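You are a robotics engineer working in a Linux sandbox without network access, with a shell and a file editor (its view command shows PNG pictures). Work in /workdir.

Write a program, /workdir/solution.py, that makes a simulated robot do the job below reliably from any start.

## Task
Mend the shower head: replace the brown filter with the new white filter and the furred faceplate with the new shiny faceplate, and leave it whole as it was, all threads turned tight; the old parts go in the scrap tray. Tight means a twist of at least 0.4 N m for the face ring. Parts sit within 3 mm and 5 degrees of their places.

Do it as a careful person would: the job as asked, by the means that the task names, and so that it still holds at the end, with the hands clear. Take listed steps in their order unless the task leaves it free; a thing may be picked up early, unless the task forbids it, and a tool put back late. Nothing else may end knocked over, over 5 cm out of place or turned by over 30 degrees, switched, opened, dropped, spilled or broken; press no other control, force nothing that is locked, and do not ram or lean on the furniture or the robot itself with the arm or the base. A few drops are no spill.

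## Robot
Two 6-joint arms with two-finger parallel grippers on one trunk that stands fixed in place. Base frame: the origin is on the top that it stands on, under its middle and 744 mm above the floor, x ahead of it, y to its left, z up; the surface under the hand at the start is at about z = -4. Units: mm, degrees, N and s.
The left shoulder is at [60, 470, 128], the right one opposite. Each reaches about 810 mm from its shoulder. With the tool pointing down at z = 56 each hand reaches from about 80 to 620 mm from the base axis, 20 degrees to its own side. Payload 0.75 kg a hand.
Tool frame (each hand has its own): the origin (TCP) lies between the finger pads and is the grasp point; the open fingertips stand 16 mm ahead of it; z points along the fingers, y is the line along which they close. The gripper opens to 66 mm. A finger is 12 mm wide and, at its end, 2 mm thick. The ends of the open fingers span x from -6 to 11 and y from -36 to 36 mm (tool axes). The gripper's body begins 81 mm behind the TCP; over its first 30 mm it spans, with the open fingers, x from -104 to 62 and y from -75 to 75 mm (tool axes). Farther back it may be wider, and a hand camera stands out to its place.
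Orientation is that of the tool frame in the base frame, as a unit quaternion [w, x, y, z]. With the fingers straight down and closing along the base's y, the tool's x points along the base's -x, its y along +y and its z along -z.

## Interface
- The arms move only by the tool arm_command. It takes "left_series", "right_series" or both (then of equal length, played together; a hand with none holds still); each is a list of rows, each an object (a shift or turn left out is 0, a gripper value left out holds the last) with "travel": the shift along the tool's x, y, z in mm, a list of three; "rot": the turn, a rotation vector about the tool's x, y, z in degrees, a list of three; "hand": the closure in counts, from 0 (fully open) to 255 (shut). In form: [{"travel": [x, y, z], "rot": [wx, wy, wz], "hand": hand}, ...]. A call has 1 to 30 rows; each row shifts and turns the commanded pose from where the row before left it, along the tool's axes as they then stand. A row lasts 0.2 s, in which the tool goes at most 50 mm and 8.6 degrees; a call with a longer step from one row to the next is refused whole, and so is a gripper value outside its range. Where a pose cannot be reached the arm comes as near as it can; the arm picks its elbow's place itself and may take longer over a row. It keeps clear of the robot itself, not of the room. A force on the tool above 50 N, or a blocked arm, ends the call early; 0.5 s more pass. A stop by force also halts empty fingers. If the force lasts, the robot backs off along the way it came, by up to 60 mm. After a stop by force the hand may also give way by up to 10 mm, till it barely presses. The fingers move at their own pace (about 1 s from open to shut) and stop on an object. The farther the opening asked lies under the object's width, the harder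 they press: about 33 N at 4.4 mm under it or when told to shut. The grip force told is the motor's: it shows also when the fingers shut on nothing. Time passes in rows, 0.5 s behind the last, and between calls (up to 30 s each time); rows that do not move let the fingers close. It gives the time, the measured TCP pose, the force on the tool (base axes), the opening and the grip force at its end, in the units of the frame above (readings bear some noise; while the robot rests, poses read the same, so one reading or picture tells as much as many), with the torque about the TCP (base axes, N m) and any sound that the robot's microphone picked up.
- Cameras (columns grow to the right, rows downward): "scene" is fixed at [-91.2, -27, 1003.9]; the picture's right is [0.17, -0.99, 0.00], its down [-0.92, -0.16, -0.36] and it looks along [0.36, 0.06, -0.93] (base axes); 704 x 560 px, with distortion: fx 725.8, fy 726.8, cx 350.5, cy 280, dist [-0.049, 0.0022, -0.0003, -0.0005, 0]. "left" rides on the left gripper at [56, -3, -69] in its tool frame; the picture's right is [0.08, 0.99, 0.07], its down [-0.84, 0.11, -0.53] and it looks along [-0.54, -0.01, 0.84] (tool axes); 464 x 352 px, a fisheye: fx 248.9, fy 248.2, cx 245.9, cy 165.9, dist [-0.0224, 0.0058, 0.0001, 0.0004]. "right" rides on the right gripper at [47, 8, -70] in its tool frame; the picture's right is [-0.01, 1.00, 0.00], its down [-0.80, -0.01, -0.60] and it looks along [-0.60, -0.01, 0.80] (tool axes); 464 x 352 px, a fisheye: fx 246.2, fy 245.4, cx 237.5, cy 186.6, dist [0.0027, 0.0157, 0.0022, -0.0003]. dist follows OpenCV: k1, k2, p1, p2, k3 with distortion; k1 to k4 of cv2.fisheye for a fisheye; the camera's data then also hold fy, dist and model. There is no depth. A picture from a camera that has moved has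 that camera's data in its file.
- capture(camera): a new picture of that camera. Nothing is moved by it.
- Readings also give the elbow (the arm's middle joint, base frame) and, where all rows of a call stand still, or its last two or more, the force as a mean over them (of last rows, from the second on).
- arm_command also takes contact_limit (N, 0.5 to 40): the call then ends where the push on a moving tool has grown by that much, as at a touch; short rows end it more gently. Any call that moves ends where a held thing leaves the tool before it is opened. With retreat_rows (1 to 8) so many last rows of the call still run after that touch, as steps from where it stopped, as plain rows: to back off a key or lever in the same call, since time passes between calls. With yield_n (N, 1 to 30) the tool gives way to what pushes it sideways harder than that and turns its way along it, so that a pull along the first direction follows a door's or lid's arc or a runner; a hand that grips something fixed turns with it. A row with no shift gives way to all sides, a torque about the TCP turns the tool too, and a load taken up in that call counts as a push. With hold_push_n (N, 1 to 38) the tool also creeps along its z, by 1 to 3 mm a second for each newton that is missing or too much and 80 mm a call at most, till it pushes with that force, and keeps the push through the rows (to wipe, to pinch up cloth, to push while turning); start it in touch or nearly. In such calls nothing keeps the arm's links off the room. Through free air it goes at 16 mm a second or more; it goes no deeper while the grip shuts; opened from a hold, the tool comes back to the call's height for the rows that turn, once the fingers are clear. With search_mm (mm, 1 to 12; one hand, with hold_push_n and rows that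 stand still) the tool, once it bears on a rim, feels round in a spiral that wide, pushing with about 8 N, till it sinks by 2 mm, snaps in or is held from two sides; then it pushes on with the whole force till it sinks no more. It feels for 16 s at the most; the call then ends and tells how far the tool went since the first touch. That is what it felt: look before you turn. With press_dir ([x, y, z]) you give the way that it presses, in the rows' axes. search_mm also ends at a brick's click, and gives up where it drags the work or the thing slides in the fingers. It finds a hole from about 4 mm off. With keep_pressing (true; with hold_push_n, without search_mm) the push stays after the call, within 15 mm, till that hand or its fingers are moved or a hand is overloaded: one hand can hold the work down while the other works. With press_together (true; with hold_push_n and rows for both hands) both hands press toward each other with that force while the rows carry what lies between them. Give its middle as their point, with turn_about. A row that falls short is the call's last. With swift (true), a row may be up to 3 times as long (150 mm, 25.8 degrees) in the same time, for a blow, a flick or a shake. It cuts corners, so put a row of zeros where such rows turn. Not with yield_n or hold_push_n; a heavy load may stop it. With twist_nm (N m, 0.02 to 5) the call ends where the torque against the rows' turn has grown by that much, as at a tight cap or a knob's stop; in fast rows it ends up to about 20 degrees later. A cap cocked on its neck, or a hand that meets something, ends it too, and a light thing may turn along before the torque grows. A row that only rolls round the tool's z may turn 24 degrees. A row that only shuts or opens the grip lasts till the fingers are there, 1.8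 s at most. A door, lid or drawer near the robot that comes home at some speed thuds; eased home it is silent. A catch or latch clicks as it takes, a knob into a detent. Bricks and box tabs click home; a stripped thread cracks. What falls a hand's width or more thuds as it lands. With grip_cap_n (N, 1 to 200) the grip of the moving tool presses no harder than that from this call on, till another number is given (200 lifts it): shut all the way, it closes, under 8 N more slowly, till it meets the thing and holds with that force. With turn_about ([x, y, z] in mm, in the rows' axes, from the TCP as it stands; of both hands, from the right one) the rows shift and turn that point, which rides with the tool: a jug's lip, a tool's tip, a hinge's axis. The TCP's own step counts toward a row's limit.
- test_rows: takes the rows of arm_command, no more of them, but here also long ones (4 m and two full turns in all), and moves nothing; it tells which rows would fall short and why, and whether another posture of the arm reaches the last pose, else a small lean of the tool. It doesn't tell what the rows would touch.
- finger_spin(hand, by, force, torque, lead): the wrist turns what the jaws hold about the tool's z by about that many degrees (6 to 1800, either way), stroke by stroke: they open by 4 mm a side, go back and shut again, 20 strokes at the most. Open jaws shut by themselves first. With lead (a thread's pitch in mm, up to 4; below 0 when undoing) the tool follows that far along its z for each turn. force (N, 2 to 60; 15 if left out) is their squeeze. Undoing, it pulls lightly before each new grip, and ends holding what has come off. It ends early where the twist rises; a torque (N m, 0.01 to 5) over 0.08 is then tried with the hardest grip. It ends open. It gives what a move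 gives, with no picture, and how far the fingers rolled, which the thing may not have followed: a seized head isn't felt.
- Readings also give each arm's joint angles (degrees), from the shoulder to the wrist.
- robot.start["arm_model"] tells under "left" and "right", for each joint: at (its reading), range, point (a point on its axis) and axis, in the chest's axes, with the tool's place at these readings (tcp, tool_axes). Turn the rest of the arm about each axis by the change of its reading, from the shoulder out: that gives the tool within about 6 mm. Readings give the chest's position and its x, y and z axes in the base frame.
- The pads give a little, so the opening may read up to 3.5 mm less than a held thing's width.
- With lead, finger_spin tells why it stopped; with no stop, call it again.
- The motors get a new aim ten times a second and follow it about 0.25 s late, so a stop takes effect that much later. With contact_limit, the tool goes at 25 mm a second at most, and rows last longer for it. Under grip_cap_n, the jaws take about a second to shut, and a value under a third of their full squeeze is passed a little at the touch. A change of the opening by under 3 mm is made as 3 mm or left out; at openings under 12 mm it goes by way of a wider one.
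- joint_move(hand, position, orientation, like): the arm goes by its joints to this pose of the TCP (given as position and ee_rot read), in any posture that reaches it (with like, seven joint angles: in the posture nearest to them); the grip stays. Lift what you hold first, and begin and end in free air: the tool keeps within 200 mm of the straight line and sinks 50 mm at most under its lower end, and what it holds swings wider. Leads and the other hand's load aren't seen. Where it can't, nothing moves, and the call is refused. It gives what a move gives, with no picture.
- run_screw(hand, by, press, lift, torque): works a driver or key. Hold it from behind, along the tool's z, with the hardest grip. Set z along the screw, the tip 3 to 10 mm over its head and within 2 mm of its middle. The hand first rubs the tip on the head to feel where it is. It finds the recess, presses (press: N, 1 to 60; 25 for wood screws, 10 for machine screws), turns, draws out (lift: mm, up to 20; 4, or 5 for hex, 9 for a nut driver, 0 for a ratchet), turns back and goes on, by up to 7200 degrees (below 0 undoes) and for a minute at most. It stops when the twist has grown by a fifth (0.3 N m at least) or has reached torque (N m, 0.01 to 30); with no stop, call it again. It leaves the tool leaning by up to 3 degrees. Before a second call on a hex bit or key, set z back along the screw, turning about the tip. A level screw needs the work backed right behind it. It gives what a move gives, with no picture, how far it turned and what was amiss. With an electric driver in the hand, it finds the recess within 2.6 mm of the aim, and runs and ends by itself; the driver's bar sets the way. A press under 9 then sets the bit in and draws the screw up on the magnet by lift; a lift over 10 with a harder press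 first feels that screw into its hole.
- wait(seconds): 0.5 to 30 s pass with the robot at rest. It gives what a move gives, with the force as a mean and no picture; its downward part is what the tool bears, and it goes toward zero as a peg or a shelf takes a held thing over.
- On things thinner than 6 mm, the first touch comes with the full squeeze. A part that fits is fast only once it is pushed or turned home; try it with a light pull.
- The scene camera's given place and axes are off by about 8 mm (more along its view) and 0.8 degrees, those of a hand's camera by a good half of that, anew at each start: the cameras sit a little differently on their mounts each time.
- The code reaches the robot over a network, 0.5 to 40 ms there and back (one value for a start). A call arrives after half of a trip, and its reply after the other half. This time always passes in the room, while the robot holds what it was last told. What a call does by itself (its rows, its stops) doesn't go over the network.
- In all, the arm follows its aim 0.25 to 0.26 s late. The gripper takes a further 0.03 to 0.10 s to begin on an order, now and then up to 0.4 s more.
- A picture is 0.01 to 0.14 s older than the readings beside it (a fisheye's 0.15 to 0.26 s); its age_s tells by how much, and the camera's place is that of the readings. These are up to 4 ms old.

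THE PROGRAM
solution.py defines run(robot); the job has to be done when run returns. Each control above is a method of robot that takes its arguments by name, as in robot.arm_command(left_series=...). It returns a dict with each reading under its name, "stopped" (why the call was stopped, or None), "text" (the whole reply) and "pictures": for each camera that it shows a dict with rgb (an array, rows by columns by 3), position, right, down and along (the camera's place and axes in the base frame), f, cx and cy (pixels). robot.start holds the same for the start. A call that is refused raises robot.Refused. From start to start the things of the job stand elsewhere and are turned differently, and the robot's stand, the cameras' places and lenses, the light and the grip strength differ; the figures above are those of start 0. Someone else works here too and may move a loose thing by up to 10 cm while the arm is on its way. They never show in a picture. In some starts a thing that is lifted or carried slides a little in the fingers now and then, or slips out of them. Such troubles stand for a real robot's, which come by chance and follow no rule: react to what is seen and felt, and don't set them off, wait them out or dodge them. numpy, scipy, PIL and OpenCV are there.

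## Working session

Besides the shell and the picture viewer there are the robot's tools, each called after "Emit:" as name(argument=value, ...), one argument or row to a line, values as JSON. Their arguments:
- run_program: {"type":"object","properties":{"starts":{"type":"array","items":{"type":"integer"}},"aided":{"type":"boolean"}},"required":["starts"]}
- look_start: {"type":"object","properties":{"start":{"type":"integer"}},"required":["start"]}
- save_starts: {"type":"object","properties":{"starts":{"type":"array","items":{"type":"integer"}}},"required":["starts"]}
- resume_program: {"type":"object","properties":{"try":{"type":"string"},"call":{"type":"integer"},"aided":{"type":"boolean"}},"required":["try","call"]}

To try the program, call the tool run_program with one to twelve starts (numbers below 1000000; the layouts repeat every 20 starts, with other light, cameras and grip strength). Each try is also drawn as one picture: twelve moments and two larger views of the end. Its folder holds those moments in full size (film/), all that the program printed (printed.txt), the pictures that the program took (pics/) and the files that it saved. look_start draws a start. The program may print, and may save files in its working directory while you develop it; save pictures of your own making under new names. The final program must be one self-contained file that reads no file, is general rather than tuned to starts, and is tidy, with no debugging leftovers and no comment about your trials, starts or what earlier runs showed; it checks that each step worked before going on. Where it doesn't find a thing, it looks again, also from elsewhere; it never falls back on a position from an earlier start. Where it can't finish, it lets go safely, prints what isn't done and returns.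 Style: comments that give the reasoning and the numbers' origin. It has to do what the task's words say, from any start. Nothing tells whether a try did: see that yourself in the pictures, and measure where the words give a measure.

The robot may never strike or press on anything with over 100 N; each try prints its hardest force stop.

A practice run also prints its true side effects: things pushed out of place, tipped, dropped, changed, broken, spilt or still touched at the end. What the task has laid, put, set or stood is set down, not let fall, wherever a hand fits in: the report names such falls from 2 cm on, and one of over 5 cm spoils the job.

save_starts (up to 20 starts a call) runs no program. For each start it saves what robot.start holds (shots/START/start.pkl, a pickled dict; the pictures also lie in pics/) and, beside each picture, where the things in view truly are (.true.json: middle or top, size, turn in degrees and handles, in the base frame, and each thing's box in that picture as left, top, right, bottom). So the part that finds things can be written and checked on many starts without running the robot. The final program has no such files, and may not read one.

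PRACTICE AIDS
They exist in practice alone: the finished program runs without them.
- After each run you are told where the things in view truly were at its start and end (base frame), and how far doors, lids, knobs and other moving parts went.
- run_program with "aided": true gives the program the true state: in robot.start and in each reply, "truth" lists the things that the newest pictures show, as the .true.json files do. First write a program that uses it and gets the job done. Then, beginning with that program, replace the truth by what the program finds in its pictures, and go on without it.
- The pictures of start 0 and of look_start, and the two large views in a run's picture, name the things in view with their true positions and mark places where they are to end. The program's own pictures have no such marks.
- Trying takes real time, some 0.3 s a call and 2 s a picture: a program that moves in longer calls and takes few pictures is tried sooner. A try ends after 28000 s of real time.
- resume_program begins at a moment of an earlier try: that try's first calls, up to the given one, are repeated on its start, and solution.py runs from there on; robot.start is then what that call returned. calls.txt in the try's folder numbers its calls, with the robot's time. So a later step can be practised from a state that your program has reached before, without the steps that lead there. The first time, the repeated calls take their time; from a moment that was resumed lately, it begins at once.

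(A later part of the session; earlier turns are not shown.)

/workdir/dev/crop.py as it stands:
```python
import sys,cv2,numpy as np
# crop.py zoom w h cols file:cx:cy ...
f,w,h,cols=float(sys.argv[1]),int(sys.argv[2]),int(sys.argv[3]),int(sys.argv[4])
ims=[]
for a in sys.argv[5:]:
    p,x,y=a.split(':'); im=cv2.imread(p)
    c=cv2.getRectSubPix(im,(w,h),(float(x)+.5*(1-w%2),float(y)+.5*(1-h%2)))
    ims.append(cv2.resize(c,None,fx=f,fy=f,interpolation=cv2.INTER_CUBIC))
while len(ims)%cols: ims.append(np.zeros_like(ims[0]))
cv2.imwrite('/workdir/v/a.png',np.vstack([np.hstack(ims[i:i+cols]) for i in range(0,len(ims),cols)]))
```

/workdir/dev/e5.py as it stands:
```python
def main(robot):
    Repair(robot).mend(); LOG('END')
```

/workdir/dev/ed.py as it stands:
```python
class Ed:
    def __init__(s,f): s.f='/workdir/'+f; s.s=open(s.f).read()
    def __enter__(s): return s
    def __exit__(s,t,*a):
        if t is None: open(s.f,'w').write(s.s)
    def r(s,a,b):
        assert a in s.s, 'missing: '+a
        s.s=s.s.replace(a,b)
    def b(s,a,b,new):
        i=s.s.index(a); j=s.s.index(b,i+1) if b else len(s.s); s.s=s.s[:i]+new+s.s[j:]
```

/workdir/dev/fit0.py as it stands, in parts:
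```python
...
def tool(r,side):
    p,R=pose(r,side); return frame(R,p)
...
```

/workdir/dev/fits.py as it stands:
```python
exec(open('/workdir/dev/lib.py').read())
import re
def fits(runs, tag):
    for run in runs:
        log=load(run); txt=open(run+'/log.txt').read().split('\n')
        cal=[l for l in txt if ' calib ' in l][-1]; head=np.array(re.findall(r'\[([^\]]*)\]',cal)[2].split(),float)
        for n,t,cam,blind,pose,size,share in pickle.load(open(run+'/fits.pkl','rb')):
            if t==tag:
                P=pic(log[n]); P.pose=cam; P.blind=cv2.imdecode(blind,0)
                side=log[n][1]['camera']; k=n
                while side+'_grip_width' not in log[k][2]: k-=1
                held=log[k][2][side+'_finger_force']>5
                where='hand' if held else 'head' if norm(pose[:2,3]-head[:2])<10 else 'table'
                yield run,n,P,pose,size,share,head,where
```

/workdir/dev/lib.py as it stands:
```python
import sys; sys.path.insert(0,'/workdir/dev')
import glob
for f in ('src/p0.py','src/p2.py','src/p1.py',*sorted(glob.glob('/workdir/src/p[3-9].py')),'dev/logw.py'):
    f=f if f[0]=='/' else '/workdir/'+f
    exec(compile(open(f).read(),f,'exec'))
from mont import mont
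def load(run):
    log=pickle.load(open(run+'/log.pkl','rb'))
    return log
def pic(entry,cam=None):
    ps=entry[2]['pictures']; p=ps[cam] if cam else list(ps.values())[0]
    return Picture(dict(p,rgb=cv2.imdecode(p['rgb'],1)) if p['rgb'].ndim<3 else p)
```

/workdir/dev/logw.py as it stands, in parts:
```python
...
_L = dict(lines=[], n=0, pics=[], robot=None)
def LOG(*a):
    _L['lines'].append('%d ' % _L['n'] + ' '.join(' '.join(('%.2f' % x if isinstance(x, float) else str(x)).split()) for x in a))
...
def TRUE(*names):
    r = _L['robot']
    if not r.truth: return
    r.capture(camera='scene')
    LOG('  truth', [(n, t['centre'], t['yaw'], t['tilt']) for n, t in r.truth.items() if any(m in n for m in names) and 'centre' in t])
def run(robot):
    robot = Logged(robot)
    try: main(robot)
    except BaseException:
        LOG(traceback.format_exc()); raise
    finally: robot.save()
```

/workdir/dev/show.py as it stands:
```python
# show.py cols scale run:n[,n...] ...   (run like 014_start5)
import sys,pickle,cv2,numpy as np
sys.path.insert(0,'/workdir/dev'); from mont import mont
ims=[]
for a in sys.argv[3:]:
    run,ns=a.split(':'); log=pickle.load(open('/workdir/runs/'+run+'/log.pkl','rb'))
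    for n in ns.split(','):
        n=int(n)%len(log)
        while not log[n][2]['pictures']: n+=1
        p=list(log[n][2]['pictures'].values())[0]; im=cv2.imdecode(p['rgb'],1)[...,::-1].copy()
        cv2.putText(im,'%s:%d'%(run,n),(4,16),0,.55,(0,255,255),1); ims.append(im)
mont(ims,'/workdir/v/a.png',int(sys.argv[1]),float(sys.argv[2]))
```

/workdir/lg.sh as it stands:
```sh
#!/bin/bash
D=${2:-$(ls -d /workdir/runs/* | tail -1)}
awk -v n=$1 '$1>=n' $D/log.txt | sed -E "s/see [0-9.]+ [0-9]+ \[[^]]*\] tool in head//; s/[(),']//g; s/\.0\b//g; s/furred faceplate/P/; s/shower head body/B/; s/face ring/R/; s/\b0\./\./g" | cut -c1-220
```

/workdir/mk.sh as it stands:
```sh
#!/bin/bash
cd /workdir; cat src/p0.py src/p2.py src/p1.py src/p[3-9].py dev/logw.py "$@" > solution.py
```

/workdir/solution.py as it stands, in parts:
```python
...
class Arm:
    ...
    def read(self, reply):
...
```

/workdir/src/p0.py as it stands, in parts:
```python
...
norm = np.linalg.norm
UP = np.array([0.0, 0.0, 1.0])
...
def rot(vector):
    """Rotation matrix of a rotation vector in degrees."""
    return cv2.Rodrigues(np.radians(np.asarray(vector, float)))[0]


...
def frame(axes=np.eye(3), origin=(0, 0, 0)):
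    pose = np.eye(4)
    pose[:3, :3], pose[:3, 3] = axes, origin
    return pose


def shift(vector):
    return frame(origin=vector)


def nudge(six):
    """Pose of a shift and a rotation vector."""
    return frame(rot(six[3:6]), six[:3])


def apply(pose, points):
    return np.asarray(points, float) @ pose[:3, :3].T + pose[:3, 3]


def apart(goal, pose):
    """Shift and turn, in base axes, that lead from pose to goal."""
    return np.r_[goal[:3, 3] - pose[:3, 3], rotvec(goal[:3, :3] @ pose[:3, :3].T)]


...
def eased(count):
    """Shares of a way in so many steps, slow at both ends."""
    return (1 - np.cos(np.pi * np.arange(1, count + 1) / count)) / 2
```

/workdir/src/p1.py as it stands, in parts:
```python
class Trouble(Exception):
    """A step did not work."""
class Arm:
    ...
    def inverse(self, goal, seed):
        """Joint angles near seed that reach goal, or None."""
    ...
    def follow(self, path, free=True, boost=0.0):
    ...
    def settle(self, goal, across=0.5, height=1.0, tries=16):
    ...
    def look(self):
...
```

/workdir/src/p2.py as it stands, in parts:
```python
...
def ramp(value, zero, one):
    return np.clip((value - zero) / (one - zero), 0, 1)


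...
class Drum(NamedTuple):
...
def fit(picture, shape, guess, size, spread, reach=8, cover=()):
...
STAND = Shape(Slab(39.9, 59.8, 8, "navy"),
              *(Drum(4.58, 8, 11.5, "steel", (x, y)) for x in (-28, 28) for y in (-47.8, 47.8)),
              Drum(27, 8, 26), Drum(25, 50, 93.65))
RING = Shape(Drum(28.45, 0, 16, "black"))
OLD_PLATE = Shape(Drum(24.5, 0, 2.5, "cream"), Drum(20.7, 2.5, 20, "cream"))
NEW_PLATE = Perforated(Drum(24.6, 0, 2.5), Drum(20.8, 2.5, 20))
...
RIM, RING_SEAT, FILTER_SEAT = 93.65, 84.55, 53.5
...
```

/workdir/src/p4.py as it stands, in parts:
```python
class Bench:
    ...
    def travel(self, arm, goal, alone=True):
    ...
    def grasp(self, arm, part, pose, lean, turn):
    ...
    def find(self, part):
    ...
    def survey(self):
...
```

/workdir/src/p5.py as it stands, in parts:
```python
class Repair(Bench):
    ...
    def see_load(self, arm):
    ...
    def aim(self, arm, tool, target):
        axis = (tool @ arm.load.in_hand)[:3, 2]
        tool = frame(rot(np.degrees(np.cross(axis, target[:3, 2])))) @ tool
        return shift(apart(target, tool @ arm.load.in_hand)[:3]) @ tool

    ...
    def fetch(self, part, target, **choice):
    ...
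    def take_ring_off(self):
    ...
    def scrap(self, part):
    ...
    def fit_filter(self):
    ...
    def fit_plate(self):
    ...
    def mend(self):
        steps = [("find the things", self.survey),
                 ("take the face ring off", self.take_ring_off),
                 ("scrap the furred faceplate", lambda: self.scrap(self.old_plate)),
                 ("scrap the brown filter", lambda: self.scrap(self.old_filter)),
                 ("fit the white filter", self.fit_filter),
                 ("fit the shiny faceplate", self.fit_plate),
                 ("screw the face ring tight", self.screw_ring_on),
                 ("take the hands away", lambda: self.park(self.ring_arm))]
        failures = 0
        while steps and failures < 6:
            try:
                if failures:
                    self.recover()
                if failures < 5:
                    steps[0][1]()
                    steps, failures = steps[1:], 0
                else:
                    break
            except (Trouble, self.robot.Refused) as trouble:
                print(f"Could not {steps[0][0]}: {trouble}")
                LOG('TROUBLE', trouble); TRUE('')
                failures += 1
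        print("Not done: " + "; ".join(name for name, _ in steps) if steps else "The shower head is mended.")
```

Emit:
run_program(
  starts=[1,5,8,10,12,13,14,15,16,17,18,19],
  aided=true,
)

```text
start 1: the program crashed; ended at 125 s after 58 calls; force stops 0; side effects: none; picture: runs/015_start1/film.png
truly, at the start (base frame, mm): white filter middle [258.0, -183.0, 16.0], turned -73.0 degrees; shiny faceplate middle [276.0, -79.0, 0.0], turned 134.0 degrees; face ring middle [183.0, -72.0, 76.0], turned -86.0 degrees; furred faceplate middle [183.0, -72.0, 86.0], turned -86.0 degrees; scrap top [216.0, 146.0, -5.0], turned -90.0 degrees; leaflet middle [435.0, -48.0, 123.0], turned -90.0 degrees; shower head body middle [183.0, -72.0, 38.0], turned -86.0 degrees; scrap tray middle [216.0, 146.0, 6.0], turned -90.0 degrees
truly, at the end (base frame, mm): white filter middle [258.0, -183.0, 16.0], turned -73.0 degrees; shiny faceplate middle [276.0, -79.0, 0.0], turned 134.0 degrees; face ring middle [183.0, -72.0, 76.0], turned -86.0 degrees; furred faceplate middle [183.0, -72.0, 86.0], turned -86.0 degrees; scrap top [216.0, 146.0, -5.0], turned -90.0 degrees; scrap tray middle [216.0, 146.0, 6.0], turned -90.0 degrees; shower head body middle [183.0, -72.0, 38.0], turned -86.0 degrees; leaflet middle [435.0, -48.0, 123.0], turned -90.0 degrees
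Traceback (most recent call last):
  File "solution.py", line 1504, in run
    try: main(robot)
         ~~~~^^^^^^^
  File "solution.py", line 1509, in main
    Repair(robot).mend(); LOG('END')
    ~~~~~~~~~~~~~~~~~~^^
  File "solution.py", line 1452, in mend
    steps[0][1]()
    ~~~~~~~~~~~^^
  File "solution.py", line 1052, in survey
    SHOW(picture, self.cloud(self.parts))
    ^^^^
NameError: name 'SHOW' is not defined

start 5: the program crashed; ended at 121 s after 58 calls; force stops 0; side effects: none; picture: runs/015_start5/film.png
truly, at the start (base frame, mm): white filter middle [258.0, -190.0, 25.0], turned -99.0 degrees; shiny faceplate middle [118.0, -45.0, 7.0], turned 39.0 degrees; face ring middle [217.0, -36.0, 93.0], turned -85.0 degrees; furred faceplate middle [217.0, -36.0, 104.0], turned -85.0 degrees; scrap top [190.0, 259.0, 1.0], turned -128.0 degrees; leaflet middle [472.0, 68.0, 137.0], turned -74.0 degrees; shower head body middle [217.0, -36.0, 49.0], turned -85.0 degrees; scrap tray middle [190.0, 259.0, 11.0], turned -128.0 degrees
truly, at the end (base frame, mm): white filter middle [258.0, -190.0, 25.0], turned -99.0 degrees; shiny faceplate middle [118.0, -45.0, 7.0], turned 39.0 degrees; face ring middle [217.0, -36.0, 93.0], turned -85.0 degrees; furred faceplate middle [217.0, -36.0, 104.0], turned -85.0 degrees; scrap top [190.0, 259.0, 1.0], turned -128.0 degrees; scrap tray middle [190.0, 259.0, 11.0], turned -128.0 degrees; shower head body middle [217.0, -36.0, 49.0], turned -85.0 degrees; leaflet middle [472.0, 68.0, 137.0], turned -74.0 degrees
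Traceback (most recent call last):
  File "solution.py", line 1504, in run
    try: main(robot)
         ~~~~^^^^^^^
  File "solution.py", line 1509, in main
    Repair(robot).mend(); LOG('END')
    ~~~~~~~~~~~~~~~~~~^^
  File "solution.py", line 1452, in mend
    steps[0][1]()
    ~~~~~~~~~~~^^
  File "solution.py", line 1052, in survey
    SHOW(picture, self.cloud(self.parts))
    ^^^^
NameError: name 'SHOW' is not defined

start 8: the program crashed; ended at 126 s after 58 calls; force stops 0; side effects: none; picture: runs/015_start8/film.png
truly, at the start (base frame, mm): white filter middle [96.0, 6.0, 22.0], turned -99.0 degrees; shiny faceplate middle [108.0, -262.0, 5.0], turned 129.0 degrees; face ring middle [241.0, -11.0, 88.0], turned -103.0 degrees; furred faceplate middle [241.0, -11.0, 100.0], turned -103.0 degrees; scrap top [269.0, 243.0, -2.0], turned -136.0 degrees; leaflet middle [496.0, -155.0, 120.0], turned -93.0 degrees; shower head body middle [241.0, -11.0, 46.0], turned -103.0 degrees; scrap tray middle [269.0, 243.0, 8.0], turned -136.0 degrees
truly, at the end (base frame, mm): white filter middle [96.0, 6.0, 22.0], turned -99.0 degrees; shiny faceplate middle [108.0, -262.0, 5.0], turned 129.0 degrees; face ring middle [241.0, -11.0, 88.0], turned -103.0 degrees; furred faceplate middle [241.0, -11.0, 100.0], turned -103.0 degrees; scrap top [269.0, 243.0, -2.0], turned -136.0 degrees; scrap tray middle [269.0, 243.0, 8.0], turned -136.0 degrees; shower head body middle [241.0, -11.0, 46.0], turned -103.0 degrees; leaflet middle [496.0, -155.0, 120.0], turned -93.0 degrees
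Traceback (most recent call last):
  File "solution.py", line 1504, in run
    try: main(robot)
         ~~~~^^^^^^^
  File "solution.py", line 1509, in main
    Repair(robot).mend(); LOG('END')
    ~~~~~~~~~~~~~~~~~~^^
  File "solution.py", line 1452, in mend
    steps[0][1]()
    ~~~~~~~~~~~^^
  File "solution.py", line 1052, in survey
    SHOW(picture, self.cloud(self.parts))
    ^^^^
NameError: name 'SHOW' is not defined

start 10: the program crashed; ended at 121 s after 58 calls; force stops 0; side effects: none; picture: runs/015_start10/film.png
truly, at the start (base frame, mm): white filter middle [127.0, -233.0, 23.0], turned -105.0 degrees; shiny faceplate middle [247.0, -295.0, 4.0], turned 64.0 degrees; face ring middle [290.0, -58.0, 92.0], turned -105.0 degrees; furred faceplate middle [290.0, -58.0, 104.0], turned -105.0 degrees; scrap top [264.0, 241.0, -2.0], turned -133.0 degrees; shower head body middle [290.0, -58.0, 48.0], turned -105.0 degrees; leaflet middle [547.0, -30.0, 126.0], turned -103.0 degrees; scrap tray middle [264.0, 241.0, 8.0], turned -133.0 degrees
truly, at the end (base frame, mm): white filter middle [127.0, -233.0, 23.0], turned -105.0 degrees; shiny faceplate middle [247.0, -295.0, 4.0], turned 64.0 degrees; face ring middle [290.0, -58.0, 92.0], turned -105.0 degrees; furred faceplate middle [290.0, -58.0, 104.0], turned -105.0 degrees; scrap top [264.0, 241.0, -2.0], turned -133.0 degrees; scrap tray middle [264.0, 241.0, 8.0], turned -133.0 degrees; shower head body middle [290.0, -58.0, 48.0], turned -105.0 degrees; leaflet middle [547.0, -30.0, 126.0], turned -103.0 degrees
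Traceback (most recent call last):
  File "solution.py", line 1504, in run
    try: main(robot)
         ~~~~^^^^^^^
  File "solution.py", line 1509, in main
    Repair(robot).mend(); LOG('END')
    ~~~~~~~~~~~~~~~~~~^^
  File "solution.py", line 1452, in mend
    steps[0][1]()
    ~~~~~~~~~~~^^
  File "solution.py", line 1052, in survey
    SHOW(picture, self.cloud(self.parts))
    ^^^^
NameError: name 'SHOW' is not defined

start 12: the program crashed; ended at 130 s after 58 calls; force stops 0; side effects: none; picture: runs/015_start12/film.png
truly, at the start (base frame, mm): white filter middle [277.0, -127.0, 16.0], turned -29.0 degrees; shiny faceplate middle [238.0, -248.0, 0.0], turned -174.0 degrees; face ring middle [275.0, -17.0, 78.0], turned -88.0 degrees; furred faceplate middle [275.0, -17.0, 89.0], turned -88.0 degrees; scrap top [212.0, 156.0, -6.0], turned -42.0 degrees; shower head body middle [275.0, -17.0, 39.0], turned -88.0 degrees; leaflet middle [503.0, -134.0, 122.0], turned -94.0 degrees; scrap tray middle [212.0, 156.0, 4.0], turned -42.0 degrees
truly, at the end (base frame, mm): white filter middle [277.0, -127.0, 16.0], turned -29.0 degrees; shiny faceplate middle [238.0, -248.0, 0.0], turned -174.0 degrees; face ring middle [275.0, -17.0, 78.0], turned -88.0 degrees; furred faceplate middle [275.0, -17.0, 89.0], turned -88.0 degrees; scrap top [212.0, 156.0, -6.0], turned -42.0 degrees; scrap tray middle [212.0, 156.0, 4.0], turned -42.0 degrees; shower head body middle [275.0, -17.0, 39.0], turned -88.0 degrees; leaflet middle [503.0, -134.0, 122.0], turned -94.0 degrees
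Traceback (most recent call last):
  File "solution.py", line 1504, in run
    try: main(robot)
         ~~~~^^^^^^^
  File "solution.py", line 1509, in main
    Repair(robot).mend(); LOG('END')
    ~~~~~~~~~~~~~~~~~~^^
  File "solution.py", line 1452, in mend
    steps[0][1]()
    ~~~~~~~~~~~^^
  File "solution.py", line 1052, in survey
    SHOW(picture, self.cloud(self.parts))
    ^^^^
NameError: name 'SHOW' is not defined

start 13: the program crashed; ended at 122 s after 58 calls; force stops 0; side effects: none; picture: runs/015_start13/film.png
truly, at the start (base frame, mm): white filter middle [177.0, -134.0, 22.0], turned 147.0 degrees; shiny faceplate middle [72.0, -279.0, 5.0], turned -172.0 degrees; face ring middle [179.0, 3.0, 86.0], turned -97.0 degrees; furred faceplate middle [179.0, 3.0, 97.0], turned -97.0 degrees; scrap top [77.0, 185.0, 0.0], turned -71.0 degrees; leaflet middle [470.0, 53.0, 121.0], turned -88.0 degrees; shower head body middle [179.0, 3.0, 45.0], turned -97.0 degrees; scrap tray middle [77.0, 185.0, 10.0], turned -71.0 degrees
truly, at the end (base frame, mm): white filter middle [177.0, -134.0, 22.0], turned 147.0 degrees; shiny faceplate middle [72.0, -279.0, 5.0], turned -172.0 degrees; face ring middle [179.0, 3.0, 86.0], turned -97.0 degrees; furred faceplate middle [179.0, 3.0, 97.0], turned -97.0 degrees; scrap top [77.0, 185.0, 0.0], turned -71.0 degrees; scrap tray middle [77.0, 185.0, 10.0], turned -71.0 degrees; shower head body middle [179.0, 3.0, 45.0], turned -97.0 degrees
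Traceback (most recent call last):
  File "solution.py", line 1504, in run
    try: main(robot)
         ~~~~^^^^^^^
  File "solution.py", line 1509, in main
    Repair(robot).mend(); LOG('END')
    ~~~~~~~~~~~~~~~~~~^^
  File "solution.py", line 1452, in mend
    steps[0][1]()
    ~~~~~~~~~~~^^
  File "solution.py", line 1052, in survey
    SHOW(picture, self.cloud(self.parts))
    ^^^^
NameError: name 'SHOW' is not defined

start 14: the program crashed; ended at 123 s after 58 calls; force stops 0; side effects: none; picture: runs/015_start14/film.png
truly, at the start (base frame, mm): white filter middle [235.0, -75.0, 17.0], turned -116.0 degrees; shiny faceplate middle [138.0, -203.0, 1.0], turned -162.0 degrees; face ring middle [231.0, 33.0, 78.0], turned -87.0 degrees; furred faceplate middle [231.0, 33.0, 88.0], turned -87.0 degrees; scrap top [154.0, 280.0, -4.0], turned -56.0 degrees; leaflet middle [425.0, -16.0, 115.0], turned -94.0 degrees; shower head body middle [231.0, 33.0, 39.0], turned -87.0 degrees; scrap tray middle [154.0, 280.0, 6.0], turned -56.0 degrees
truly, at the end (base frame, mm): white filter middle [235.0, -75.0, 17.0], turned -116.0 degrees; shiny faceplate middle [138.0, -203.0, 1.0], turned -162.0 degrees; face ring middle [231.0, 33.0, 78.0], turned -87.0 degrees; furred faceplate middle [231.0, 33.0, 88.0], turned -87.0 degrees; scrap top [154.0, 280.0, -4.0], turned -56.0 degrees; scrap tray middle [154.0, 280.0, 6.0], turned -56.0 degrees; shower head body middle [231.0, 33.0, 39.0], turned -87.0 degrees; leaflet middle [425.0, -16.0, 115.0], turned -94.0 degrees
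Traceback (most recent call last):
  File "solution.py", line 1504, in run
    try: main(robot)
         ~~~~^^^^^^^
  File "solution.py", line 1509, in main
    Repair(robot).mend(); LOG('END')
    ~~~~~~~~~~~~~~~~~~^^
  File "solution.py", line 1452, in mend
    steps[0][1]()
    ~~~~~~~~~~~^^
  File "solution.py", line 1052, in survey
    SHOW(picture, self.cloud(self.parts))
    ^^^^
NameError: name 'SHOW' is not defined

start 15: the program crashed; ended at 124 s after 58 calls; force stops 0; side effects: none; picture: runs/015_start15/film.png
truly, at the start (base frame, mm): white filter middle [329.0, -243.0, 24.0], turned 2.0 degrees; shiny faceplate middle [343.0, -151.0, 6.0], turned 89.0 degrees; face ring middle [323.0, -27.0, 90.0], turned -79.0 degrees; furred faceplate middle [323.0, -27.0, 101.0], turned -79.0 degrees; scrap top [162.0, 143.0, 0.0], turned -56.0 degrees; shower head body middle [323.0, -27.0, 48.0], turned -79.0 degrees; scrap tray middle [162.0, 143.0, 11.0], turned -56.0 degrees; leaflet middle [541.0, -31.0, 128.0], turned -86.0 degrees
truly, at the end (base frame, mm): white filter middle [329.0, -243.0, 24.0], turned 2.0 degrees; shiny faceplate middle [343.0, -151.0, 6.0], turned 89.0 degrees; face ring middle [323.0, -27.0, 90.0], turned -79.0 degrees; furred faceplate middle [323.0, -27.0, 101.0], turned -79.0 degrees; scrap top [162.0, 143.0, 0.0], turned -56.0 degrees; scrap tray middle [162.0, 143.0, 11.0], turned -56.0 degrees; shower head body middle [323.0, -27.0, 48.0], turned -79.0 degrees
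Traceback (most recent call last):
  File "solution.py", line 1504, in run
    try: main(robot)
         ~~~~^^^^^^^
  File "solution.py", line 1509, in main
    Repair(robot).mend(); LOG('END')
    ~~~~~~~~~~~~~~~~~~^^
  File "solution.py", line 1452, in mend
    steps[0][1]()
    ~~~~~~~~~~~^^
  File "solution.py", line 1052, in survey
    SHOW(picture, self.cloud(self.parts))
    ^^^^
NameError: name 'SHOW' is not defined

start 16: the program crashed; ended at 125 s after 58 calls; force stops 0; side effects: none; picture: runs/015_start16/film.png
truly, at the start (base frame, mm): white filter middle [299.0, -221.0, 21.0], turned -175.0 degrees; shiny faceplate middle [155.0, -79.0, 3.0], turned 84.0 degrees; face ring middle [302.0, -25.0, 90.0], turned -97.0 degrees; furred faceplate middle [302.0, -25.0, 102.0], turned -97.0 degrees; scrap top [179.0, 240.0, -3.0], turned -113.0 degrees; shower head body middle [302.0, -25.0, 46.0], turned -97.0 degrees; leaflet middle [548.0, 8.0, 132.0], turned -92.0 degrees; scrap tray middle [179.0, 240.0, 7.0], turned -113.0 degrees
truly, at the end (base frame, mm): white filter middle [299.0, -221.0, 21.0], turned -175.0 degrees; shiny faceplate middle [155.0, -79.0, 3.0], turned 84.0 degrees; face ring middle [302.0, -25.0, 90.0], turned -97.0 degrees; furred faceplate middle [302.0, -25.0, 102.0], turned -97.0 degrees; scrap top [179.0, 240.0, -3.0], turned -113.0 degrees; scrap tray middle [179.0, 240.0, 7.0], turned -113.0 degrees; shower head body middle [302.0, -25.0, 46.0], turned -97.0 degrees; leaflet middle [548.0, 8.0, 132.0], turned -92.0 degrees
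Traceback (most recent call last):
  File "solution.py", line 1504, in run
    try: main(robot)
         ~~~~^^^^^^^
  File "solution.py", line 1509, in main
    Repair(robot).mend(); LOG('END')
    ~~~~~~~~~~~~~~~~~~^^
  File "solution.py", line 1452, in mend
    steps[0][1]()
    ~~~~~~~~~~~^^
  File "solution.py", line 1052, in survey
    SHOW(picture, self.cloud(self.parts))
    ^^^^
NameError: name 'SHOW' is not defined

start 17: the program crashed; ended at 123 s after 58 calls; force stops 0; side effects: none; picture: runs/015_start17/film.png
truly, at the start (base frame, mm): white filter middle [219.0, -38.0, 21.0], turned -130.0 degrees; shiny faceplate middle [221.0, -259.0, 5.0], turned 69.0 degrees; face ring middle [298.0, 6.0, 83.0], turned -79.0 degrees; furred faceplate middle [298.0, 6.0, 93.0], turned -79.0 degrees; scrap top [147.0, 144.0, 0.0], turned -92.0 degrees; shower head body middle [298.0, 6.0, 44.0], turned -79.0 degrees; scrap tray middle [147.0, 144.0, 9.0], turned -92.0 degrees; leaflet middle [513.0, 190.0, 139.0], turned -82.0 degrees
truly, at the end (base frame, mm): white filter middle [219.0, -38.0, 21.0], turned -130.0 degrees; shiny faceplate middle [221.0, -259.0, 5.0], turned 69.0 degrees; face ring middle [298.0, 6.0, 83.0], turned -79.0 degrees; furred faceplate middle [298.0, 6.0, 93.0], turned -79.0 degrees; scrap top [147.0, 144.0, 0.0], turned -92.0 degrees; scrap tray middle [147.0, 144.0, 9.0], turned -92.0 degrees; shower head body middle [298.0, 6.0, 44.0], turned -79.0 degrees; leaflet middle [513.0, 190.0, 139.0], turned -82.0 degrees
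Traceback (most recent call last):
  File "solution.py", line 1504, in run
    try: main(robot)
         ~~~~^^^^^^^
  File "solution.py", line 1509, in main
    Repair(robot).mend(); LOG('END')
    ~~~~~~~~~~~~~~~~~~^^
  File "solution.py", line 1452, in mend
    steps[0][1]()
    ~~~~~~~~~~~^^
  File "solution.py", line 1052, in survey
    SHOW(picture, self.cloud(self.parts))
    ^^^^
NameError: name 'SHOW' is not defined

start 18: the program crashed; ended at 120 s after 58 calls; force stops 0; side effects: none; picture: runs/015_start18/film.png
truly, at the start (base frame, mm): white filter middle [193.0, -168.0, 20.0], turned -144.0 degrees; shiny faceplate middle [59.0, -245.0, 4.0], turned 86.0 degrees; face ring middle [208.0, -48.0, 81.0], turned -94.0 degrees; furred faceplate middle [208.0, -48.0, 92.0], turned -94.0 degrees; scrap top [205.0, 128.0, -2.0], turned -142.0 degrees; shower head body middle [208.0, -48.0, 42.0], turned -94.0 degrees; leaflet middle [490.0, 44.0, 133.0], turned -92.0 degrees
truly, at the end (base frame, mm): white filter middle [193.0, -168.0, 20.0], turned -144.0 degrees; shiny faceplate middle [59.0, -245.0, 4.0], turned 86.0 degrees; face ring middle [208.0, -48.0, 81.0], turned -94.0 degrees; furred faceplate middle [208.0, -48.0, 92.0], turned -94.0 degrees; scrap top [205.0, 128.0, -2.0], turned -142.0 degrees; scrap tray middle [205.0, 128.0, 9.0], turned -142.0 degrees; shower head body middle [208.0, -48.0, 42.0], turned -94.0 degrees; leaflet middle [490.0, 44.0, 133.0], turned -92.0 degrees
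Traceback (most recent call last):
  File "solution.py", line 1504, in run
    try: main(robot)
         ~~~~^^^^^^^
  File "solution.py", line 1509, in main
    Repair(robot).mend(); LOG('END')
    ~~~~~~~~~~~~~~~~~~^^
  File "solution.py", line 1452, in mend
    steps[0][1]()
    ~~~~~~~~~~~^^
  File "solution.py", line 1052, in survey
    SHOW(picture, self.cloud(self.parts))
    ^^^^
NameError: name 'SHOW' is not defined

start 19: the program crashed; ended at 121 s after 58 calls; force stops 0; side effects: none; picture: runs/015_start19/film.png
truly, at the start (base frame, mm): white filter middle [263.0, -98.0, 22.0], turned -30.0 degrees; shiny faceplate middle [198.0, -131.0, 5.0], turned 50.0 degrees; face ring middle [333.0, 4.0, 87.0], turned -84.0 degrees; furred faceplate middle [333.0, 4.0, 98.0], turned -84.0 degrees; scrap top [273.0, 177.0, -2.0], turned -81.0 degrees; shower head body middle [333.0, 4.0, 45.0], turned -84.0 degrees; scrap tray middle [273.0, 177.0, 8.0], turned -81.0 degrees; leaflet middle [634.0, -5.0, 131.0], turned -84.0 degrees
truly, at the end (base frame, mm): white filter middle [263.0, -98.0, 22.0], turned -30.0 degrees; shiny faceplate middle [198.0, -131.0, 5.0], turned 50.0 degrees; face ring middle [333.0, 4.0, 87.0], turned -84.0 degrees; furred faceplate middle [333.0, 4.0, 98.0], turned -84.0 degrees; scrap top [273.0, 177.0, -2.0], turned -81.0 degrees; scrap tray middle [273.0, 177.0, 8.0], turned -81.0 degrees; shower head body middle [333.0, 4.0, 45.0], turned -84.0 degrees; leaflet middle [634.0, -5.0, 131.0], turned -84.0 degrees
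Traceback (most recent call last):
  File "solution.py", line 1504, in run
    try: main(robot)
         ~~~~^^^^^^^
  File "solution.py", line 1509, in main
    Repair(robot).mend(); LOG('END')
    ~~~~~~~~~~~~~~~~~~^^
  File "solution.py", line 1452, in mend
    steps[0][1]()
    ~~~~~~~~~~~^^
  File "solution.py", line 1052, in survey
    SHOW(picture, self.cloud(self.parts))
    ^^^^
NameError: name 'SHOW' is not defined
```

```bash
cd /workdir && sed -i '/SHOW(picture/d' src/p4.py && sed -i 's/        LOG(traceback.format_exc()); raise/        LOG(traceback.format_exc()); print("CRASH", traceback.format_exc().split("\\n")[-2])/' dev/logw.py && cat > dev/names.py <<'E'
import ast,builtins,sys,symtable
src=open('/workdir/solution.py').read(); top=symtable.symtable(src,'s','exec')
known={s.get_name() for s in top.get_symbols() if s.is_assigned() or s.is_imported() or s.is_namespace()}|set(dir(builtins))
def walk(t):
    for s in t.get_symbols():
        if s.is_global() and s.is_referenced() and s.get_name() not in known: print('undefined',s.get_name(),t.get_name())
    for c in t.get_children(): walk(c)
walk(top)
tree=ast.parse(src); defined=set(); used=set()
for n in ast.walk(tree):
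    if isinstance(n,ast.FunctionDef): defined.add(n.name)
    if isinstance(n,ast.Name) and isinstance(n.ctx,ast.Store): defined.add(n.id)
    if isinstance(n,ast.Attribute):
        if isinstance(n.ctx,ast.Store): defined.add(n.attr)
        elif isinstance(n.value,ast.Name) and n.value.id in('self','arm','part','holder','picture'): used.add(n.attr)
if used-defined-{'_replace'}: print('attrs',used-defined)
E
echo 'python3 dev/names.py' >> mk.sh; ./mk.sh dev/e5.py
```

```text
(no output)
```

Emit:
run_program(
  starts=[8],
  aided=true,
)

```text
start 8: the program ran to its end; ended at 1079 s after 535 calls; force stops 0; side effects: none; picture: runs/016_start8/film.png
truly, at the start (base frame, mm): white filter middle [96.0, 6.0, 22.0], turned -99.0 degrees; shiny faceplate middle [108.0, -262.0, 5.0], turned 129.0 degrees; face ring middle [241.0, -11.0, 88.0], turned -103.0 degrees; furred faceplate middle [241.0, -11.0, 100.0], turned -103.0 degrees; scrap top [269.0, 243.0, -2.0], turned -136.0 degrees; leaflet middle [496.0, -155.0, 120.0], turned -93.0 degrees; shower head body middle [241.0, -11.0, 46.0], turned -103.0 degrees; scrap tray middle [269.0, 243.0, 8.0], turned -136.0 degrees
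truly, at the end (base frame, mm): white filter middle [241.0, -10.0, 76.0], turned -42.0 degrees; shiny faceplate middle [241.0, -10.0, 100.0], turned 98.0 degrees; face ring middle [241.0, -11.0, 88.0], turned -148.0 degrees; brown filter middle [245.0, 221.0, 26.0], turned -69.0 degrees; furred faceplate middle [293.0, 267.0, 8.0], turned 34.0 degrees; scrap top [269.0, 243.0, -2.0], turned -136.0 degrees; scrap tray middle [269.0, 243.0, 8.0], turned -136.0 degrees; leaflet middle [496.0, -155.0, 120.0], turned -93.0 degrees; shower head body middle [241.0, -11.0, 46.0], turned -106.0 degrees
Could not screw the face ring tight: the face ring is not where it was
Could not screw the face ring tight: the face ring is not where it was
The shower head is mended.
```

```bash
cd /workdir && ./lg.sh 100 | grep -vE " see |undo|spot|closed|truth|pull [0-9]|stopped" | cut -c1-130;  ./lg.sh 100 | grep -B5 -A1 TROUBLE | grep -oE "^[0-9]+ see R.*|R \[[0-9 -]*\]"
```

```text
123 trial [.92 1.15 7.76] .84 [ .53 -.61 .14]
133 down R 4 [-.11 .97 .6 ] [-1.63 -3.11 18.56]
137 unseen R .38
137 plan P 9.48 left .00
153 tray cells 2357 0
156 tray cells 1592 0
161 down P 4 [ .1 -.82 -.62] [-1.18 -.05 9.01]
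165 SITS brown filter [. . .] .00 25
165 pull plan 6.11
175 hold -2.25 [ .51 -1.15 .62] [-.55 -2.29 13.49]
195 tray cells 2416 0
198 tray cells 2008 0
203 down brown filter 4 [ .27 -.67 -.36] [-.57 .45 10.86]
215 stand 1.00 87 [-.82 -.48 -.2 ]
215 unseen white filter .00
217 candidate white filter [100. 5. -6.69]
220 SITS white filter [-144.89 13.86 -54.49] 3.17 20
220 plan white filter 8.45 right .00
243 mouth white filter 0 [-.43 -.15 -4.64]
245 in [-.08 .53 -.99] [-1.67 -4.59 4.11]
251 SITS white filter [.13 .45 .29] .57 20
257 home 3 [ .86 -.2 .28] 3.54
258 home 12 [1.06 . .09] 13.76
259 home 22 [ 1.16 -.1 -.02] 21.89
260 home 32 [ 1.26 -.11 -.03] 32.50
261 home 32 [ 1.26 -.11 -.03] 34.57
266 SITS white filter [.42 .65 .97] .77 2.50
267 unseen shiny faceplate .08
269 candidate shiny faceplate [ 112.5 -257.5 -6.69]
271 SITS shiny faceplate [-133.5 -251.19 -95.61] .38 2
271 plan shiny faceplate .00 right .00
292 mouth shiny faceplate 0 [ .09 .47 -4.26]
294 in [-.43 1.48 .72] [-1.81 -4.85 3.84]
299 SITS shiny faceplate [-.39 1.7 .01] 1.18 2
300 unseen R .13
302 candidate R [ 180. -137.5 -6.69]
304 SITS R [ -61.96 -129.58 -83.34] .50 13
304 plan R 2.00 right .00
310 unseen R .47
310 TROUBLE the R is not where it was
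321 unseen R .18
323 candidate R [ 180. -137.5 -6.69]
325 SITS R [ -61.81 -129.56 -83.29] .69 13
325 plan R 2.00 right .00
331 unseen R .44
331 TROUBLE the R is not where it was
342 unseen R .14
344 candidate R [ 180. -137.5 -6.69]
346 SITS R [ -61.82 -129.54 -83.34] .61 13
346 plan R 2.00 right .00
372 mouth R 0 [-.7 .7 -6.5]
374 in [-.13 2.82 8.54] [-1.97 -3.57 8.55]
384 mouth R 1 [ -.41 -1.2 -10.02]
386 in [2.04 1.53 7.83] [-2.82 -6.26 6.3 ]
395 mouth R 2 [ .85 -.18 -7.2 ]
397 in [.81 2.13 8.84] [-1.19 -3.23 7.55]
407 mouth R 3 [ .09 .14 -7.95]
409 in [-1.64 1.44 8.05] [-1.14 -1.68 8.24]
420 mouth R 4 [-.56 -.24 -5.93]
422 in [5.58 2. 7.53] [-1.21 -3.16 5.12]
434 mouth R 5 [-.17 -.2 -6.27]
436 in [-1.02 2.9 6.03] [-3.51 -7.98 3.64]
444 mouth R 6 [-.29 .38 -6.2 ]
446 in [ .34 -1.8 -1.62] [-1.76 -4.72 4.87]
454 stand .97 64 [1.12 .89 .27]
463 screw 2.94 .17
479 screw 1.42 .13
492 settle 7 8 [ .18 -.77 .42 .12 .22 -.05]
504 stand .95 58 [-.75 -.95 .01]
512 settle 7 8 [-.27 -.23 -2.4 -.8 .63 -.83]
528 tight .15 [. .09 .29 .35 .41 .4 .54 .51 .34 .32 .33 .5 .62 .66 .74]
533 SITS R [.21 .05 .21] .80 15
533 SITS R [.21 .05 .21] .80 2.50
535 END
306 see R .79 52 [ .02 -.07 .18 . -. -. ]
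308 see R .80 53 [ .79 -.3 -1.24 -.06 .02 . ]
R [179 -140 3]
327 see R .79 52 [-.15 .01 .24 -. -.01 -. ]
329 see R .79 52 [ .76 -.3 -1.11 -.05 .03 . ]
R [179 -140 3]
```

```bash
cd /workdir && python3 dev/crop.py 1.2 380 330 3 runs/016_start8/fit_0137_no_face_ring.jpg:470:260 runs/016_start8/fit_0310_no_face_ring.jpg:470:260 $(ls runs/016_start8/fit_036* | tail -1):470:300
```

```text
(no output)
```

View /workdir/v/a.png

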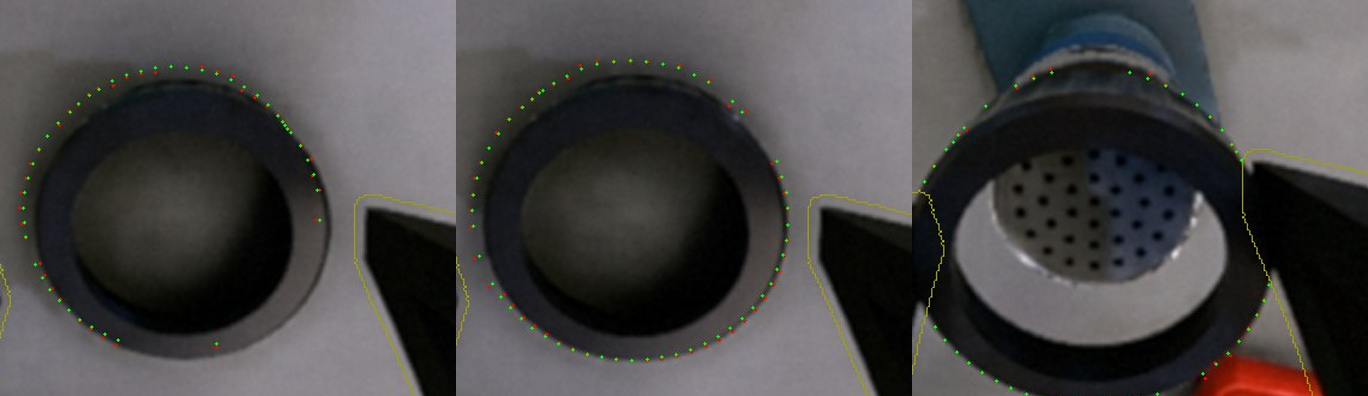

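```bash
cd /workdir && cat > /tmp/c.py <<'E'
exec(open('/workdir/dev/fits.py').read())
runs=sorted(glob.glob('runs/01[346]*'))
F=[f for t in ('face ring','no face ring') for f in fits(runs,t)]
F=[f for i,f in enumerate(F) if f[7]=='table' or (f[5]>.3 and i%2==0) or f[5]<.3]
V={'old':lambda P:ramp(P.colour.max(2),.8,.4),'lin':lambda P:ramp(P.colour.max(2),1,.1),'log':lambda P:ramp(np.log(P.colour.max(2)+.05),0,-2),'lin2':lambda P:ramp(P.colour.max(2),.85,.15)}
for name,f in V.items():
    res={}; rng=np.random.default_rng(0)
    for run,n,P,pose,size,share,head,where in F:
        P.tones['black']=f(P).astype(np.float32); cover=[(STAND,shift(head)),(OLD_PLATE,shift(head+UP*RIM*size))]
        s=fit(P,RING,shift([*rng.normal(0,1.5,2),0])@pose,size,(8,8,.7,.3,.3,.1) if where=='table' else (2,2,3,1.5,1.5,.1),13,cover)
        res.setdefault(where if share>.3 else 'false',[]).append((s.share,s.pose[2,3]-pose[2,3]))
    for k,v in res.items(): v=np.array(v); print(name,k,len(v),np.sort(v[:,0])[:6],np.median(v,0))
E
python3 /tmp/c.py
```

```text
old head 67 [0.58 0.62 0.63 0.66 0.69 0.74] [ 0.83 -0.01]
old hand 31 [0.69 0.73 0.76 0.77 0.8  0.8 ] [0.88 0.01]
old table 35 [0.38 0.45 0.47 0.55 0.76 0.79] [0.94 0.12]
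old false 3 [0.1  0.13 0.18] [ 0.13 -0.64]
lin head 67 [0.68 0.74 0.74 0.76 0.76 0.76] [ 0.86 -0.06]
lin hand 31 [0.75 0.75 0.78 0.78 0.8  0.81] [ 0.88 -0.03]
lin table 35 [0.86 0.88 0.88 0.89 0.92 0.94] [ 0.97 -0.05]
lin false 3 [0.06 0.1  0.15] [ 0.1  -0.31]
log head 67 [0.49 0.68 0.7  0.72 0.74 0.74] [ 0.86 -0.17]
log hand 31 [0.73 0.74 0.75 0.78 0.78 0.8 ] [ 0.88 -0.13]
log table 35 [0.86 0.86 0.88 0.89 0.91 0.92] [ 0.97 -0.14]
log false 3 [0.   0.12 0.14] [0.12 0.  ]
lin2 head 67 [0.42 0.7  0.71 0.73 0.76 0.76] [ 0.86 -0.1 ]
lin2 hand 31 [0.75 0.75 0.76 0.78 0.8  0.81] [ 0.87 -0.07]
lin2 table 35 [0.86 0.88 0.89 0.91 0.91 0.92] [ 0.97 -0.07]
lin2 false 3 [0.06 0.12 0.14] [ 0.12 -0.56]
```

```bash
cd /workdir && cat > /tmp/e.py <<'E'
import sys; sys.path.insert(0,'dev')
from ed import Ed
with Ed('src/p2.py') as e:
    e.r('''            "cream":''','''            "dark": ramp(self.colour.max(2), 1.0, 0.1),
            "cream":''')
    e.r('Drum(28.45, 0, 16, "black")','Drum(28.45, 0, 16, "dark")')
with Ed('src/p1.py') as e:
    e.b('    def glide(','    def settle','''    def trace(self, poses, **options):
        path = [self.q]
        for pose in poses:
            path.append(self.inverse(pose, path[-1]))
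            if path[-1] is None:
                raise Trouble(f"the {self.side} arm cannot reach {pose[:3, 3].round()}")
        self.follow(path[1:], **options)

    def glide(self, goal, step=6, **options):
        pose = self.pose
        miss = apart(goal, pose)
        shares = eased(int(max(norm(miss[:3]) / step, norm(miss[3:]) / 5)) + 2)
        self.trace([frame(rot(miss[3:] * share) @ pose[:3, :3], pose[:3, 3] + miss[:3] * share) for share in shares], **options)

''')
with Ed('src/p5.py') as e:
    e.r('''                    steps[0][1]()
''','''                    CHECKPOINT(self, steps[0][0])
                    steps[0][1]()
''')
    e.r('''        failures = 0
''','''        failures = 0
        steps = STEPS(steps)
''')
E
python3 /tmp/e.py; cat >> dev/logw.py <<'E'
import base64, zlib
def CHECKPOINT(B, name):
    def plain(o, skip): return {k: v for k, v in vars(o).items() if k not in skip}
    st = dict(arms=[dict(plain(a, ('robot', 'reply', 'load')), load=a.load and B.parts.index(a.load)) for a in B.arms],
              parts=[dict(pose=p.pose, in_hand=p.in_hand) for p in B.parts], step=name,
              bench={k: getattr(B, k) for k in ('size', 'scene_error', 'leaflet', 'tray_walls', 'tray', 'tray_half')})
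    open('state_%d.b64' % _L['n'], 'wb').write(base64.b64encode(zlib.compress(pickle.dumps(st)))); LOG('STEP', name)
def STEPS(steps):
    return steps[[n for n, _ in steps].index(_L['step']):] if 'step' in _L else steps
def restore(robot):
    st = pickle.loads(zlib.decompress(base64.b64decode(STATE)))
    class Fake: start = pickle.loads(zlib.decompress(base64.b64decode(START)))
    B = Repair(Fake); B.robot = robot; vars(B).update(st['bench']); _L['step'] = st['step']
    for p, d in zip(B.parts, st['parts']): vars(p).update(d)
    r = robot.wait(seconds=0.5)
    for a, d in zip(B.arms, st['arms']): vars(a).update(d); a.robot = robot; a.load = a.load and B.parts[a.load]; a.read(r)
    return B
E
cat > dev/res.py <<'E'
# res.py run n main.py : build solution with embedded state
import sys,pickle,base64,zlib,os
run,n,main=sys.argv[1:4]
st=pickle.load(open(f'/workdir/runs/{run}/log.pkl','rb'))[0][2]
if 'arm_model' not in st: st=pickle.load(open('/workdir/shots/0/start.pkl','rb'))
st=dict(st,pictures={c:{k:v for k,v in p.items() if k!='rgb'} for c,p in st['pictures'].items()})
open('/tmp/state.py','w').write('STATE=%r\nSTART=%r\n'%(open(f'/workdir/runs/{run}/state_{n}.b64').read(),base64.b64encode(zlib.compress(pickle.dumps(st)))))
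os.system('/workdir/mk.sh /tmp/state.py '+main)
E
cat > dev/e7.py <<'E'
def main(robot):
    B = Repair(robot)
    B.survey(); B.take_ring_off(); B.scrap(B.old_plate); B.scrap(B.old_filter); CHECKPOINT(B, 'fit the white filter')
    B.fit_filter(); CHECKPOINT(B, 'fit the shiny faceplate'); B.fit_plate(); CHECKPOINT(B, 'screw the face ring tight')
    trials(B)
def trials(self):
    arm, ring = self.ring_arm, self.ring
    self.find(ring)
    target = shift([*apply(self.new_plate.pose, UP * 20 * self.size)[:2], self.table + 92 * self.size])
    self.fetch(ring, target, arms=[arm], leans=[0]); tool = self.grasp(arm, ring, target, 0, 0)
    self.travel(arm, tool)
    for k in range(8):
        aside = rot(UP * 137.5 * k)[:, 0] * (1.5 if k > 1 else 0)
        for h in (32, 14):
            self.see_load(arm); tool = self.aim(arm, tool, shift(aside) @ target); arm.glide(shift(UP * h) @ tool, step=4)
        P = self.look(arm); holes = fit(P, NEW_PLATE, self.new_plate.pose, self.size, (2, 2, .3, 0.5, 0.5, 0.1), 8)
        self.see_load(arm); tool = self.aim(arm, tool, shift(aside) @ target)
        arm.settle(shift(UP * 13) @ tool, 0.45, 1.5)
        arm.glide(shift(UP * 5) @ tool, step=3, free=False)
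        LOG('TRIAL', k, aside[:2], holes.share, apart(holes.pose, self.new_plate.pose)[:2], apart(arm.pose, tool)[:3], arm.force[2])
        for radius in (1, 1.7, 2.4, 3):
            z = max(arm.pose[2, 3] - tool[2, 3] - 4, -1)
            arm.trace([shift(rot(UP * 360 * s)[:, 0] * radius + UP * z) @ tool @ nudge([0, 0, 0, 0, 0, -100 * (1 - abs(2 * s - 1))]) for s in np.linspace(0, 1, 27)] + [shift(UP * z) @ tool], free=False)
            LOG('  orbit', radius, z, apart(arm.pose, tool)[:3], arm.force[2])
            if arm.pose[2, 3] - tool[2, 3] < 1: break
        arm.glide(shift(UP * 25) @ tool, step=3, free=False)
    TRUE('shiny', 'body')
E
./mk.sh dev/e7.py
```

```text
undefined STATE restore
undefined START Fake
```

Emit:
run_program(
  starts=[8],
  aided=true,
)

```text
start 8: the program ran to its end; ended at 729 s after 371 calls; force stops 0; side effects: sh ring is still touched; picture: runs/017_start8/film.png
truly, at the start (base frame, mm): white filter middle [96.0, 6.0, 22.0], turned -99.0 degrees; shiny faceplate middle [108.0, -262.0, 5.0], turned 129.0 degrees; face ring middle [241.0, -11.0, 88.0], turned -103.0 degrees; furred faceplate middle [241.0, -11.0, 100.0], turned -103.0 degrees; scrap top [269.0, 243.0, -2.0], turned -136.0 degrees; leaflet middle [496.0, -155.0, 120.0], turned -93.0 degrees; shower head body middle [241.0, -11.0, 46.0], turned -103.0 degrees; scrap tray middle [269.0, 243.0, 8.0], turned -136.0 degrees
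truly, at the end (base frame, mm): white filter middle [236.0, -9.0, 77.0], turned -31.0 degrees; shiny faceplate middle [234.0, -8.0, 100.0], turned 122.0 degrees; face ring middle [235.0, -9.0, 96.0], turned -98.0 degrees; brown filter middle [247.0, 220.0, 26.0], turned -87.0 degrees; furred faceplate middle [295.0, 266.0, 8.0], turned -19.0 degrees; shower head body middle [239.0, -10.0, 47.0], turned -103.0 degrees; leaflet middle [496.0, -155.0, 120.0], turned -93.0 degrees; scrap tray middle [269.0, 243.0, 8.0], turned -136.0 degrees
CRASH <run_path>.Trouble: the face ring has left the fingers
```

```bash
cd /workdir && ./lg.sh 100 | grep -E "TRIAL|orbit|STEP|Error|Trouble"; ./lg.sh 100 | tail -1
```

```text
216 STEP fit the white filter
307 STEP fit the shiny faceplate
344 STEP screw the R tight
370 TRIAL 0 [. .] 1.00 [-.04 -.13] [-.39 -.85 1.65] 2.31
371 Traceback most recent call last: File "solution.py" line 1510 in run try: mainrobot ~~~~^^^^^^^ File "solution.py" line 1535 in main trialsB ~~~~~~^^^ File "solution.py" line 1553 in trials arm.trace[shiftrotUP * 360
```

```bash
cd /workdir && ./lg.sh 216 | grep -vE " see |spot|closed|pull [0-9]|stopped|Traceback" | cut -c1-130; python3 - <<'E'
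import pickle
log=pickle.load(open('/workdir/runs/017_start8/log.pkl','rb')); print(log[371][2]['text'][:700])
E
python3 dev/show.py 3 1 017_start8:364; ls runs/017_start8/film | tail -3
```

```text
216 STEP fit the white filter
220 unseen white filter .00
222 candidate white filter [97.5 5. -6.33]
225 SITS white filter [-145.29 15.59 -53.39] 2.07 20
225 plan white filter 8.49 right .00
260 mouth white filter 0 [-.47 -.07 -2.05]
262 in [ 2.24 6.66 32.2 ] [-.43 -.92 4.15]
263 truth [white filter [241 -10 112] -35 23 B [240 -12 47] -103 4]
272 mouth white filter 1 [ 1.24 .31 -3.11]
274 in [ 5.7 12.79 27.72] [-1.34 -2.18 4.04]
275 truth [white filter [244 -7 109] -30 33 B [241 -13 47] -102 4]
277 stand .93 68 [.56 1.08 .15]
284 mouth white filter 2 [ 1.1 -.53 -3.25]
286 in [-.5 .71 1.82] [-1.74 -2.45 2.92]
291 stand .93 14 [-.85 .58 .3 ]
292 truth [white filter [241 -10 78] -31 2 B [241 -11 46] -103 0]
292 SITS white filter [ .3 -1.49 2.03] 1.79 20
298 home 3 [ .53 -.61 .46] 4.72
299 home 12 [ .23 -1.02 -.54] 15.43
300 home 22 [ .23 -1.22 -.65] 23.10
301 home 32 [ .23 -1.22 -.65] 32.48
302 home 32 [ .23 -1.22 -.65] 38.72
307 truth [white filter [241 -10 76] -31 0 B [241 -11 46] -103 0]
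307 SITS white filter [.55 .7 .29] .69 2.50
307 STEP fit the shiny faceplate
308 unseen shiny faceplate .00
310 candidate shiny faceplate [ 112.5 -257.5 -6.33]
312 SITS shiny faceplate [-133.34 -251.8 -95.47] .32 2
312 plan shiny faceplate .00 right .00
337 mouth shiny faceplate 0 [ .03 -.67 -6.99]
339 in [-.69 .96 .09] [-.27 -.14 8.01]
344 truth [shiny faceplate [241 -10 100] 120 0 B [241 -11 46] -103 0]
344 SITS shiny faceplate [.75 1.01 .01] 1.18 2
344 STEP screw the R tight
344 plan R 2.00 right .00
370 TRIAL 0 [. .] 1.00 [-.04 -.13] [-.39 -.85 1.65] 2.31
clock: 729.1
left_position: [286.2, 397.8, 241.1]
left_ee_rot: [-0.003, 0.143, 0.99, -0.008]
left_wrist_force: [0.0, 0.4, 0.6]
left_torque: [0.0, 0.01, -0.12]
left_grip_width: 66.0
left_finger_force: 0.0
left_joint angles: [16.8, -22.8, 0.0, 110.3, 1.0, 92.8, 0.4]
left_elbow: [1.0, 487.9, 428.1]
right_position: [266.5, -21.6, 108.3]
right_ee_rot: [0.01, 0.98, -0.197, 0.005]
right_wrist_force: [1.0, -0.1, 0.1]
right_torque: [-0.04, 0.07, -0.02]
right_grip_width: 0.0
right_finger_force: 25.9
right_joint angles: [65.7, 30.0, 0.0, 69.6, -0.9, 81.4, -91.5]
right_elbow: [143.0, -287.0, 357.9]
right joints allow a turn about the tool's z of: [260.0, -80.0]
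chest position: [-0.1, -0.0, 128.1]
chest 
09_604s.png
10_669s.png
11_729s.png
```

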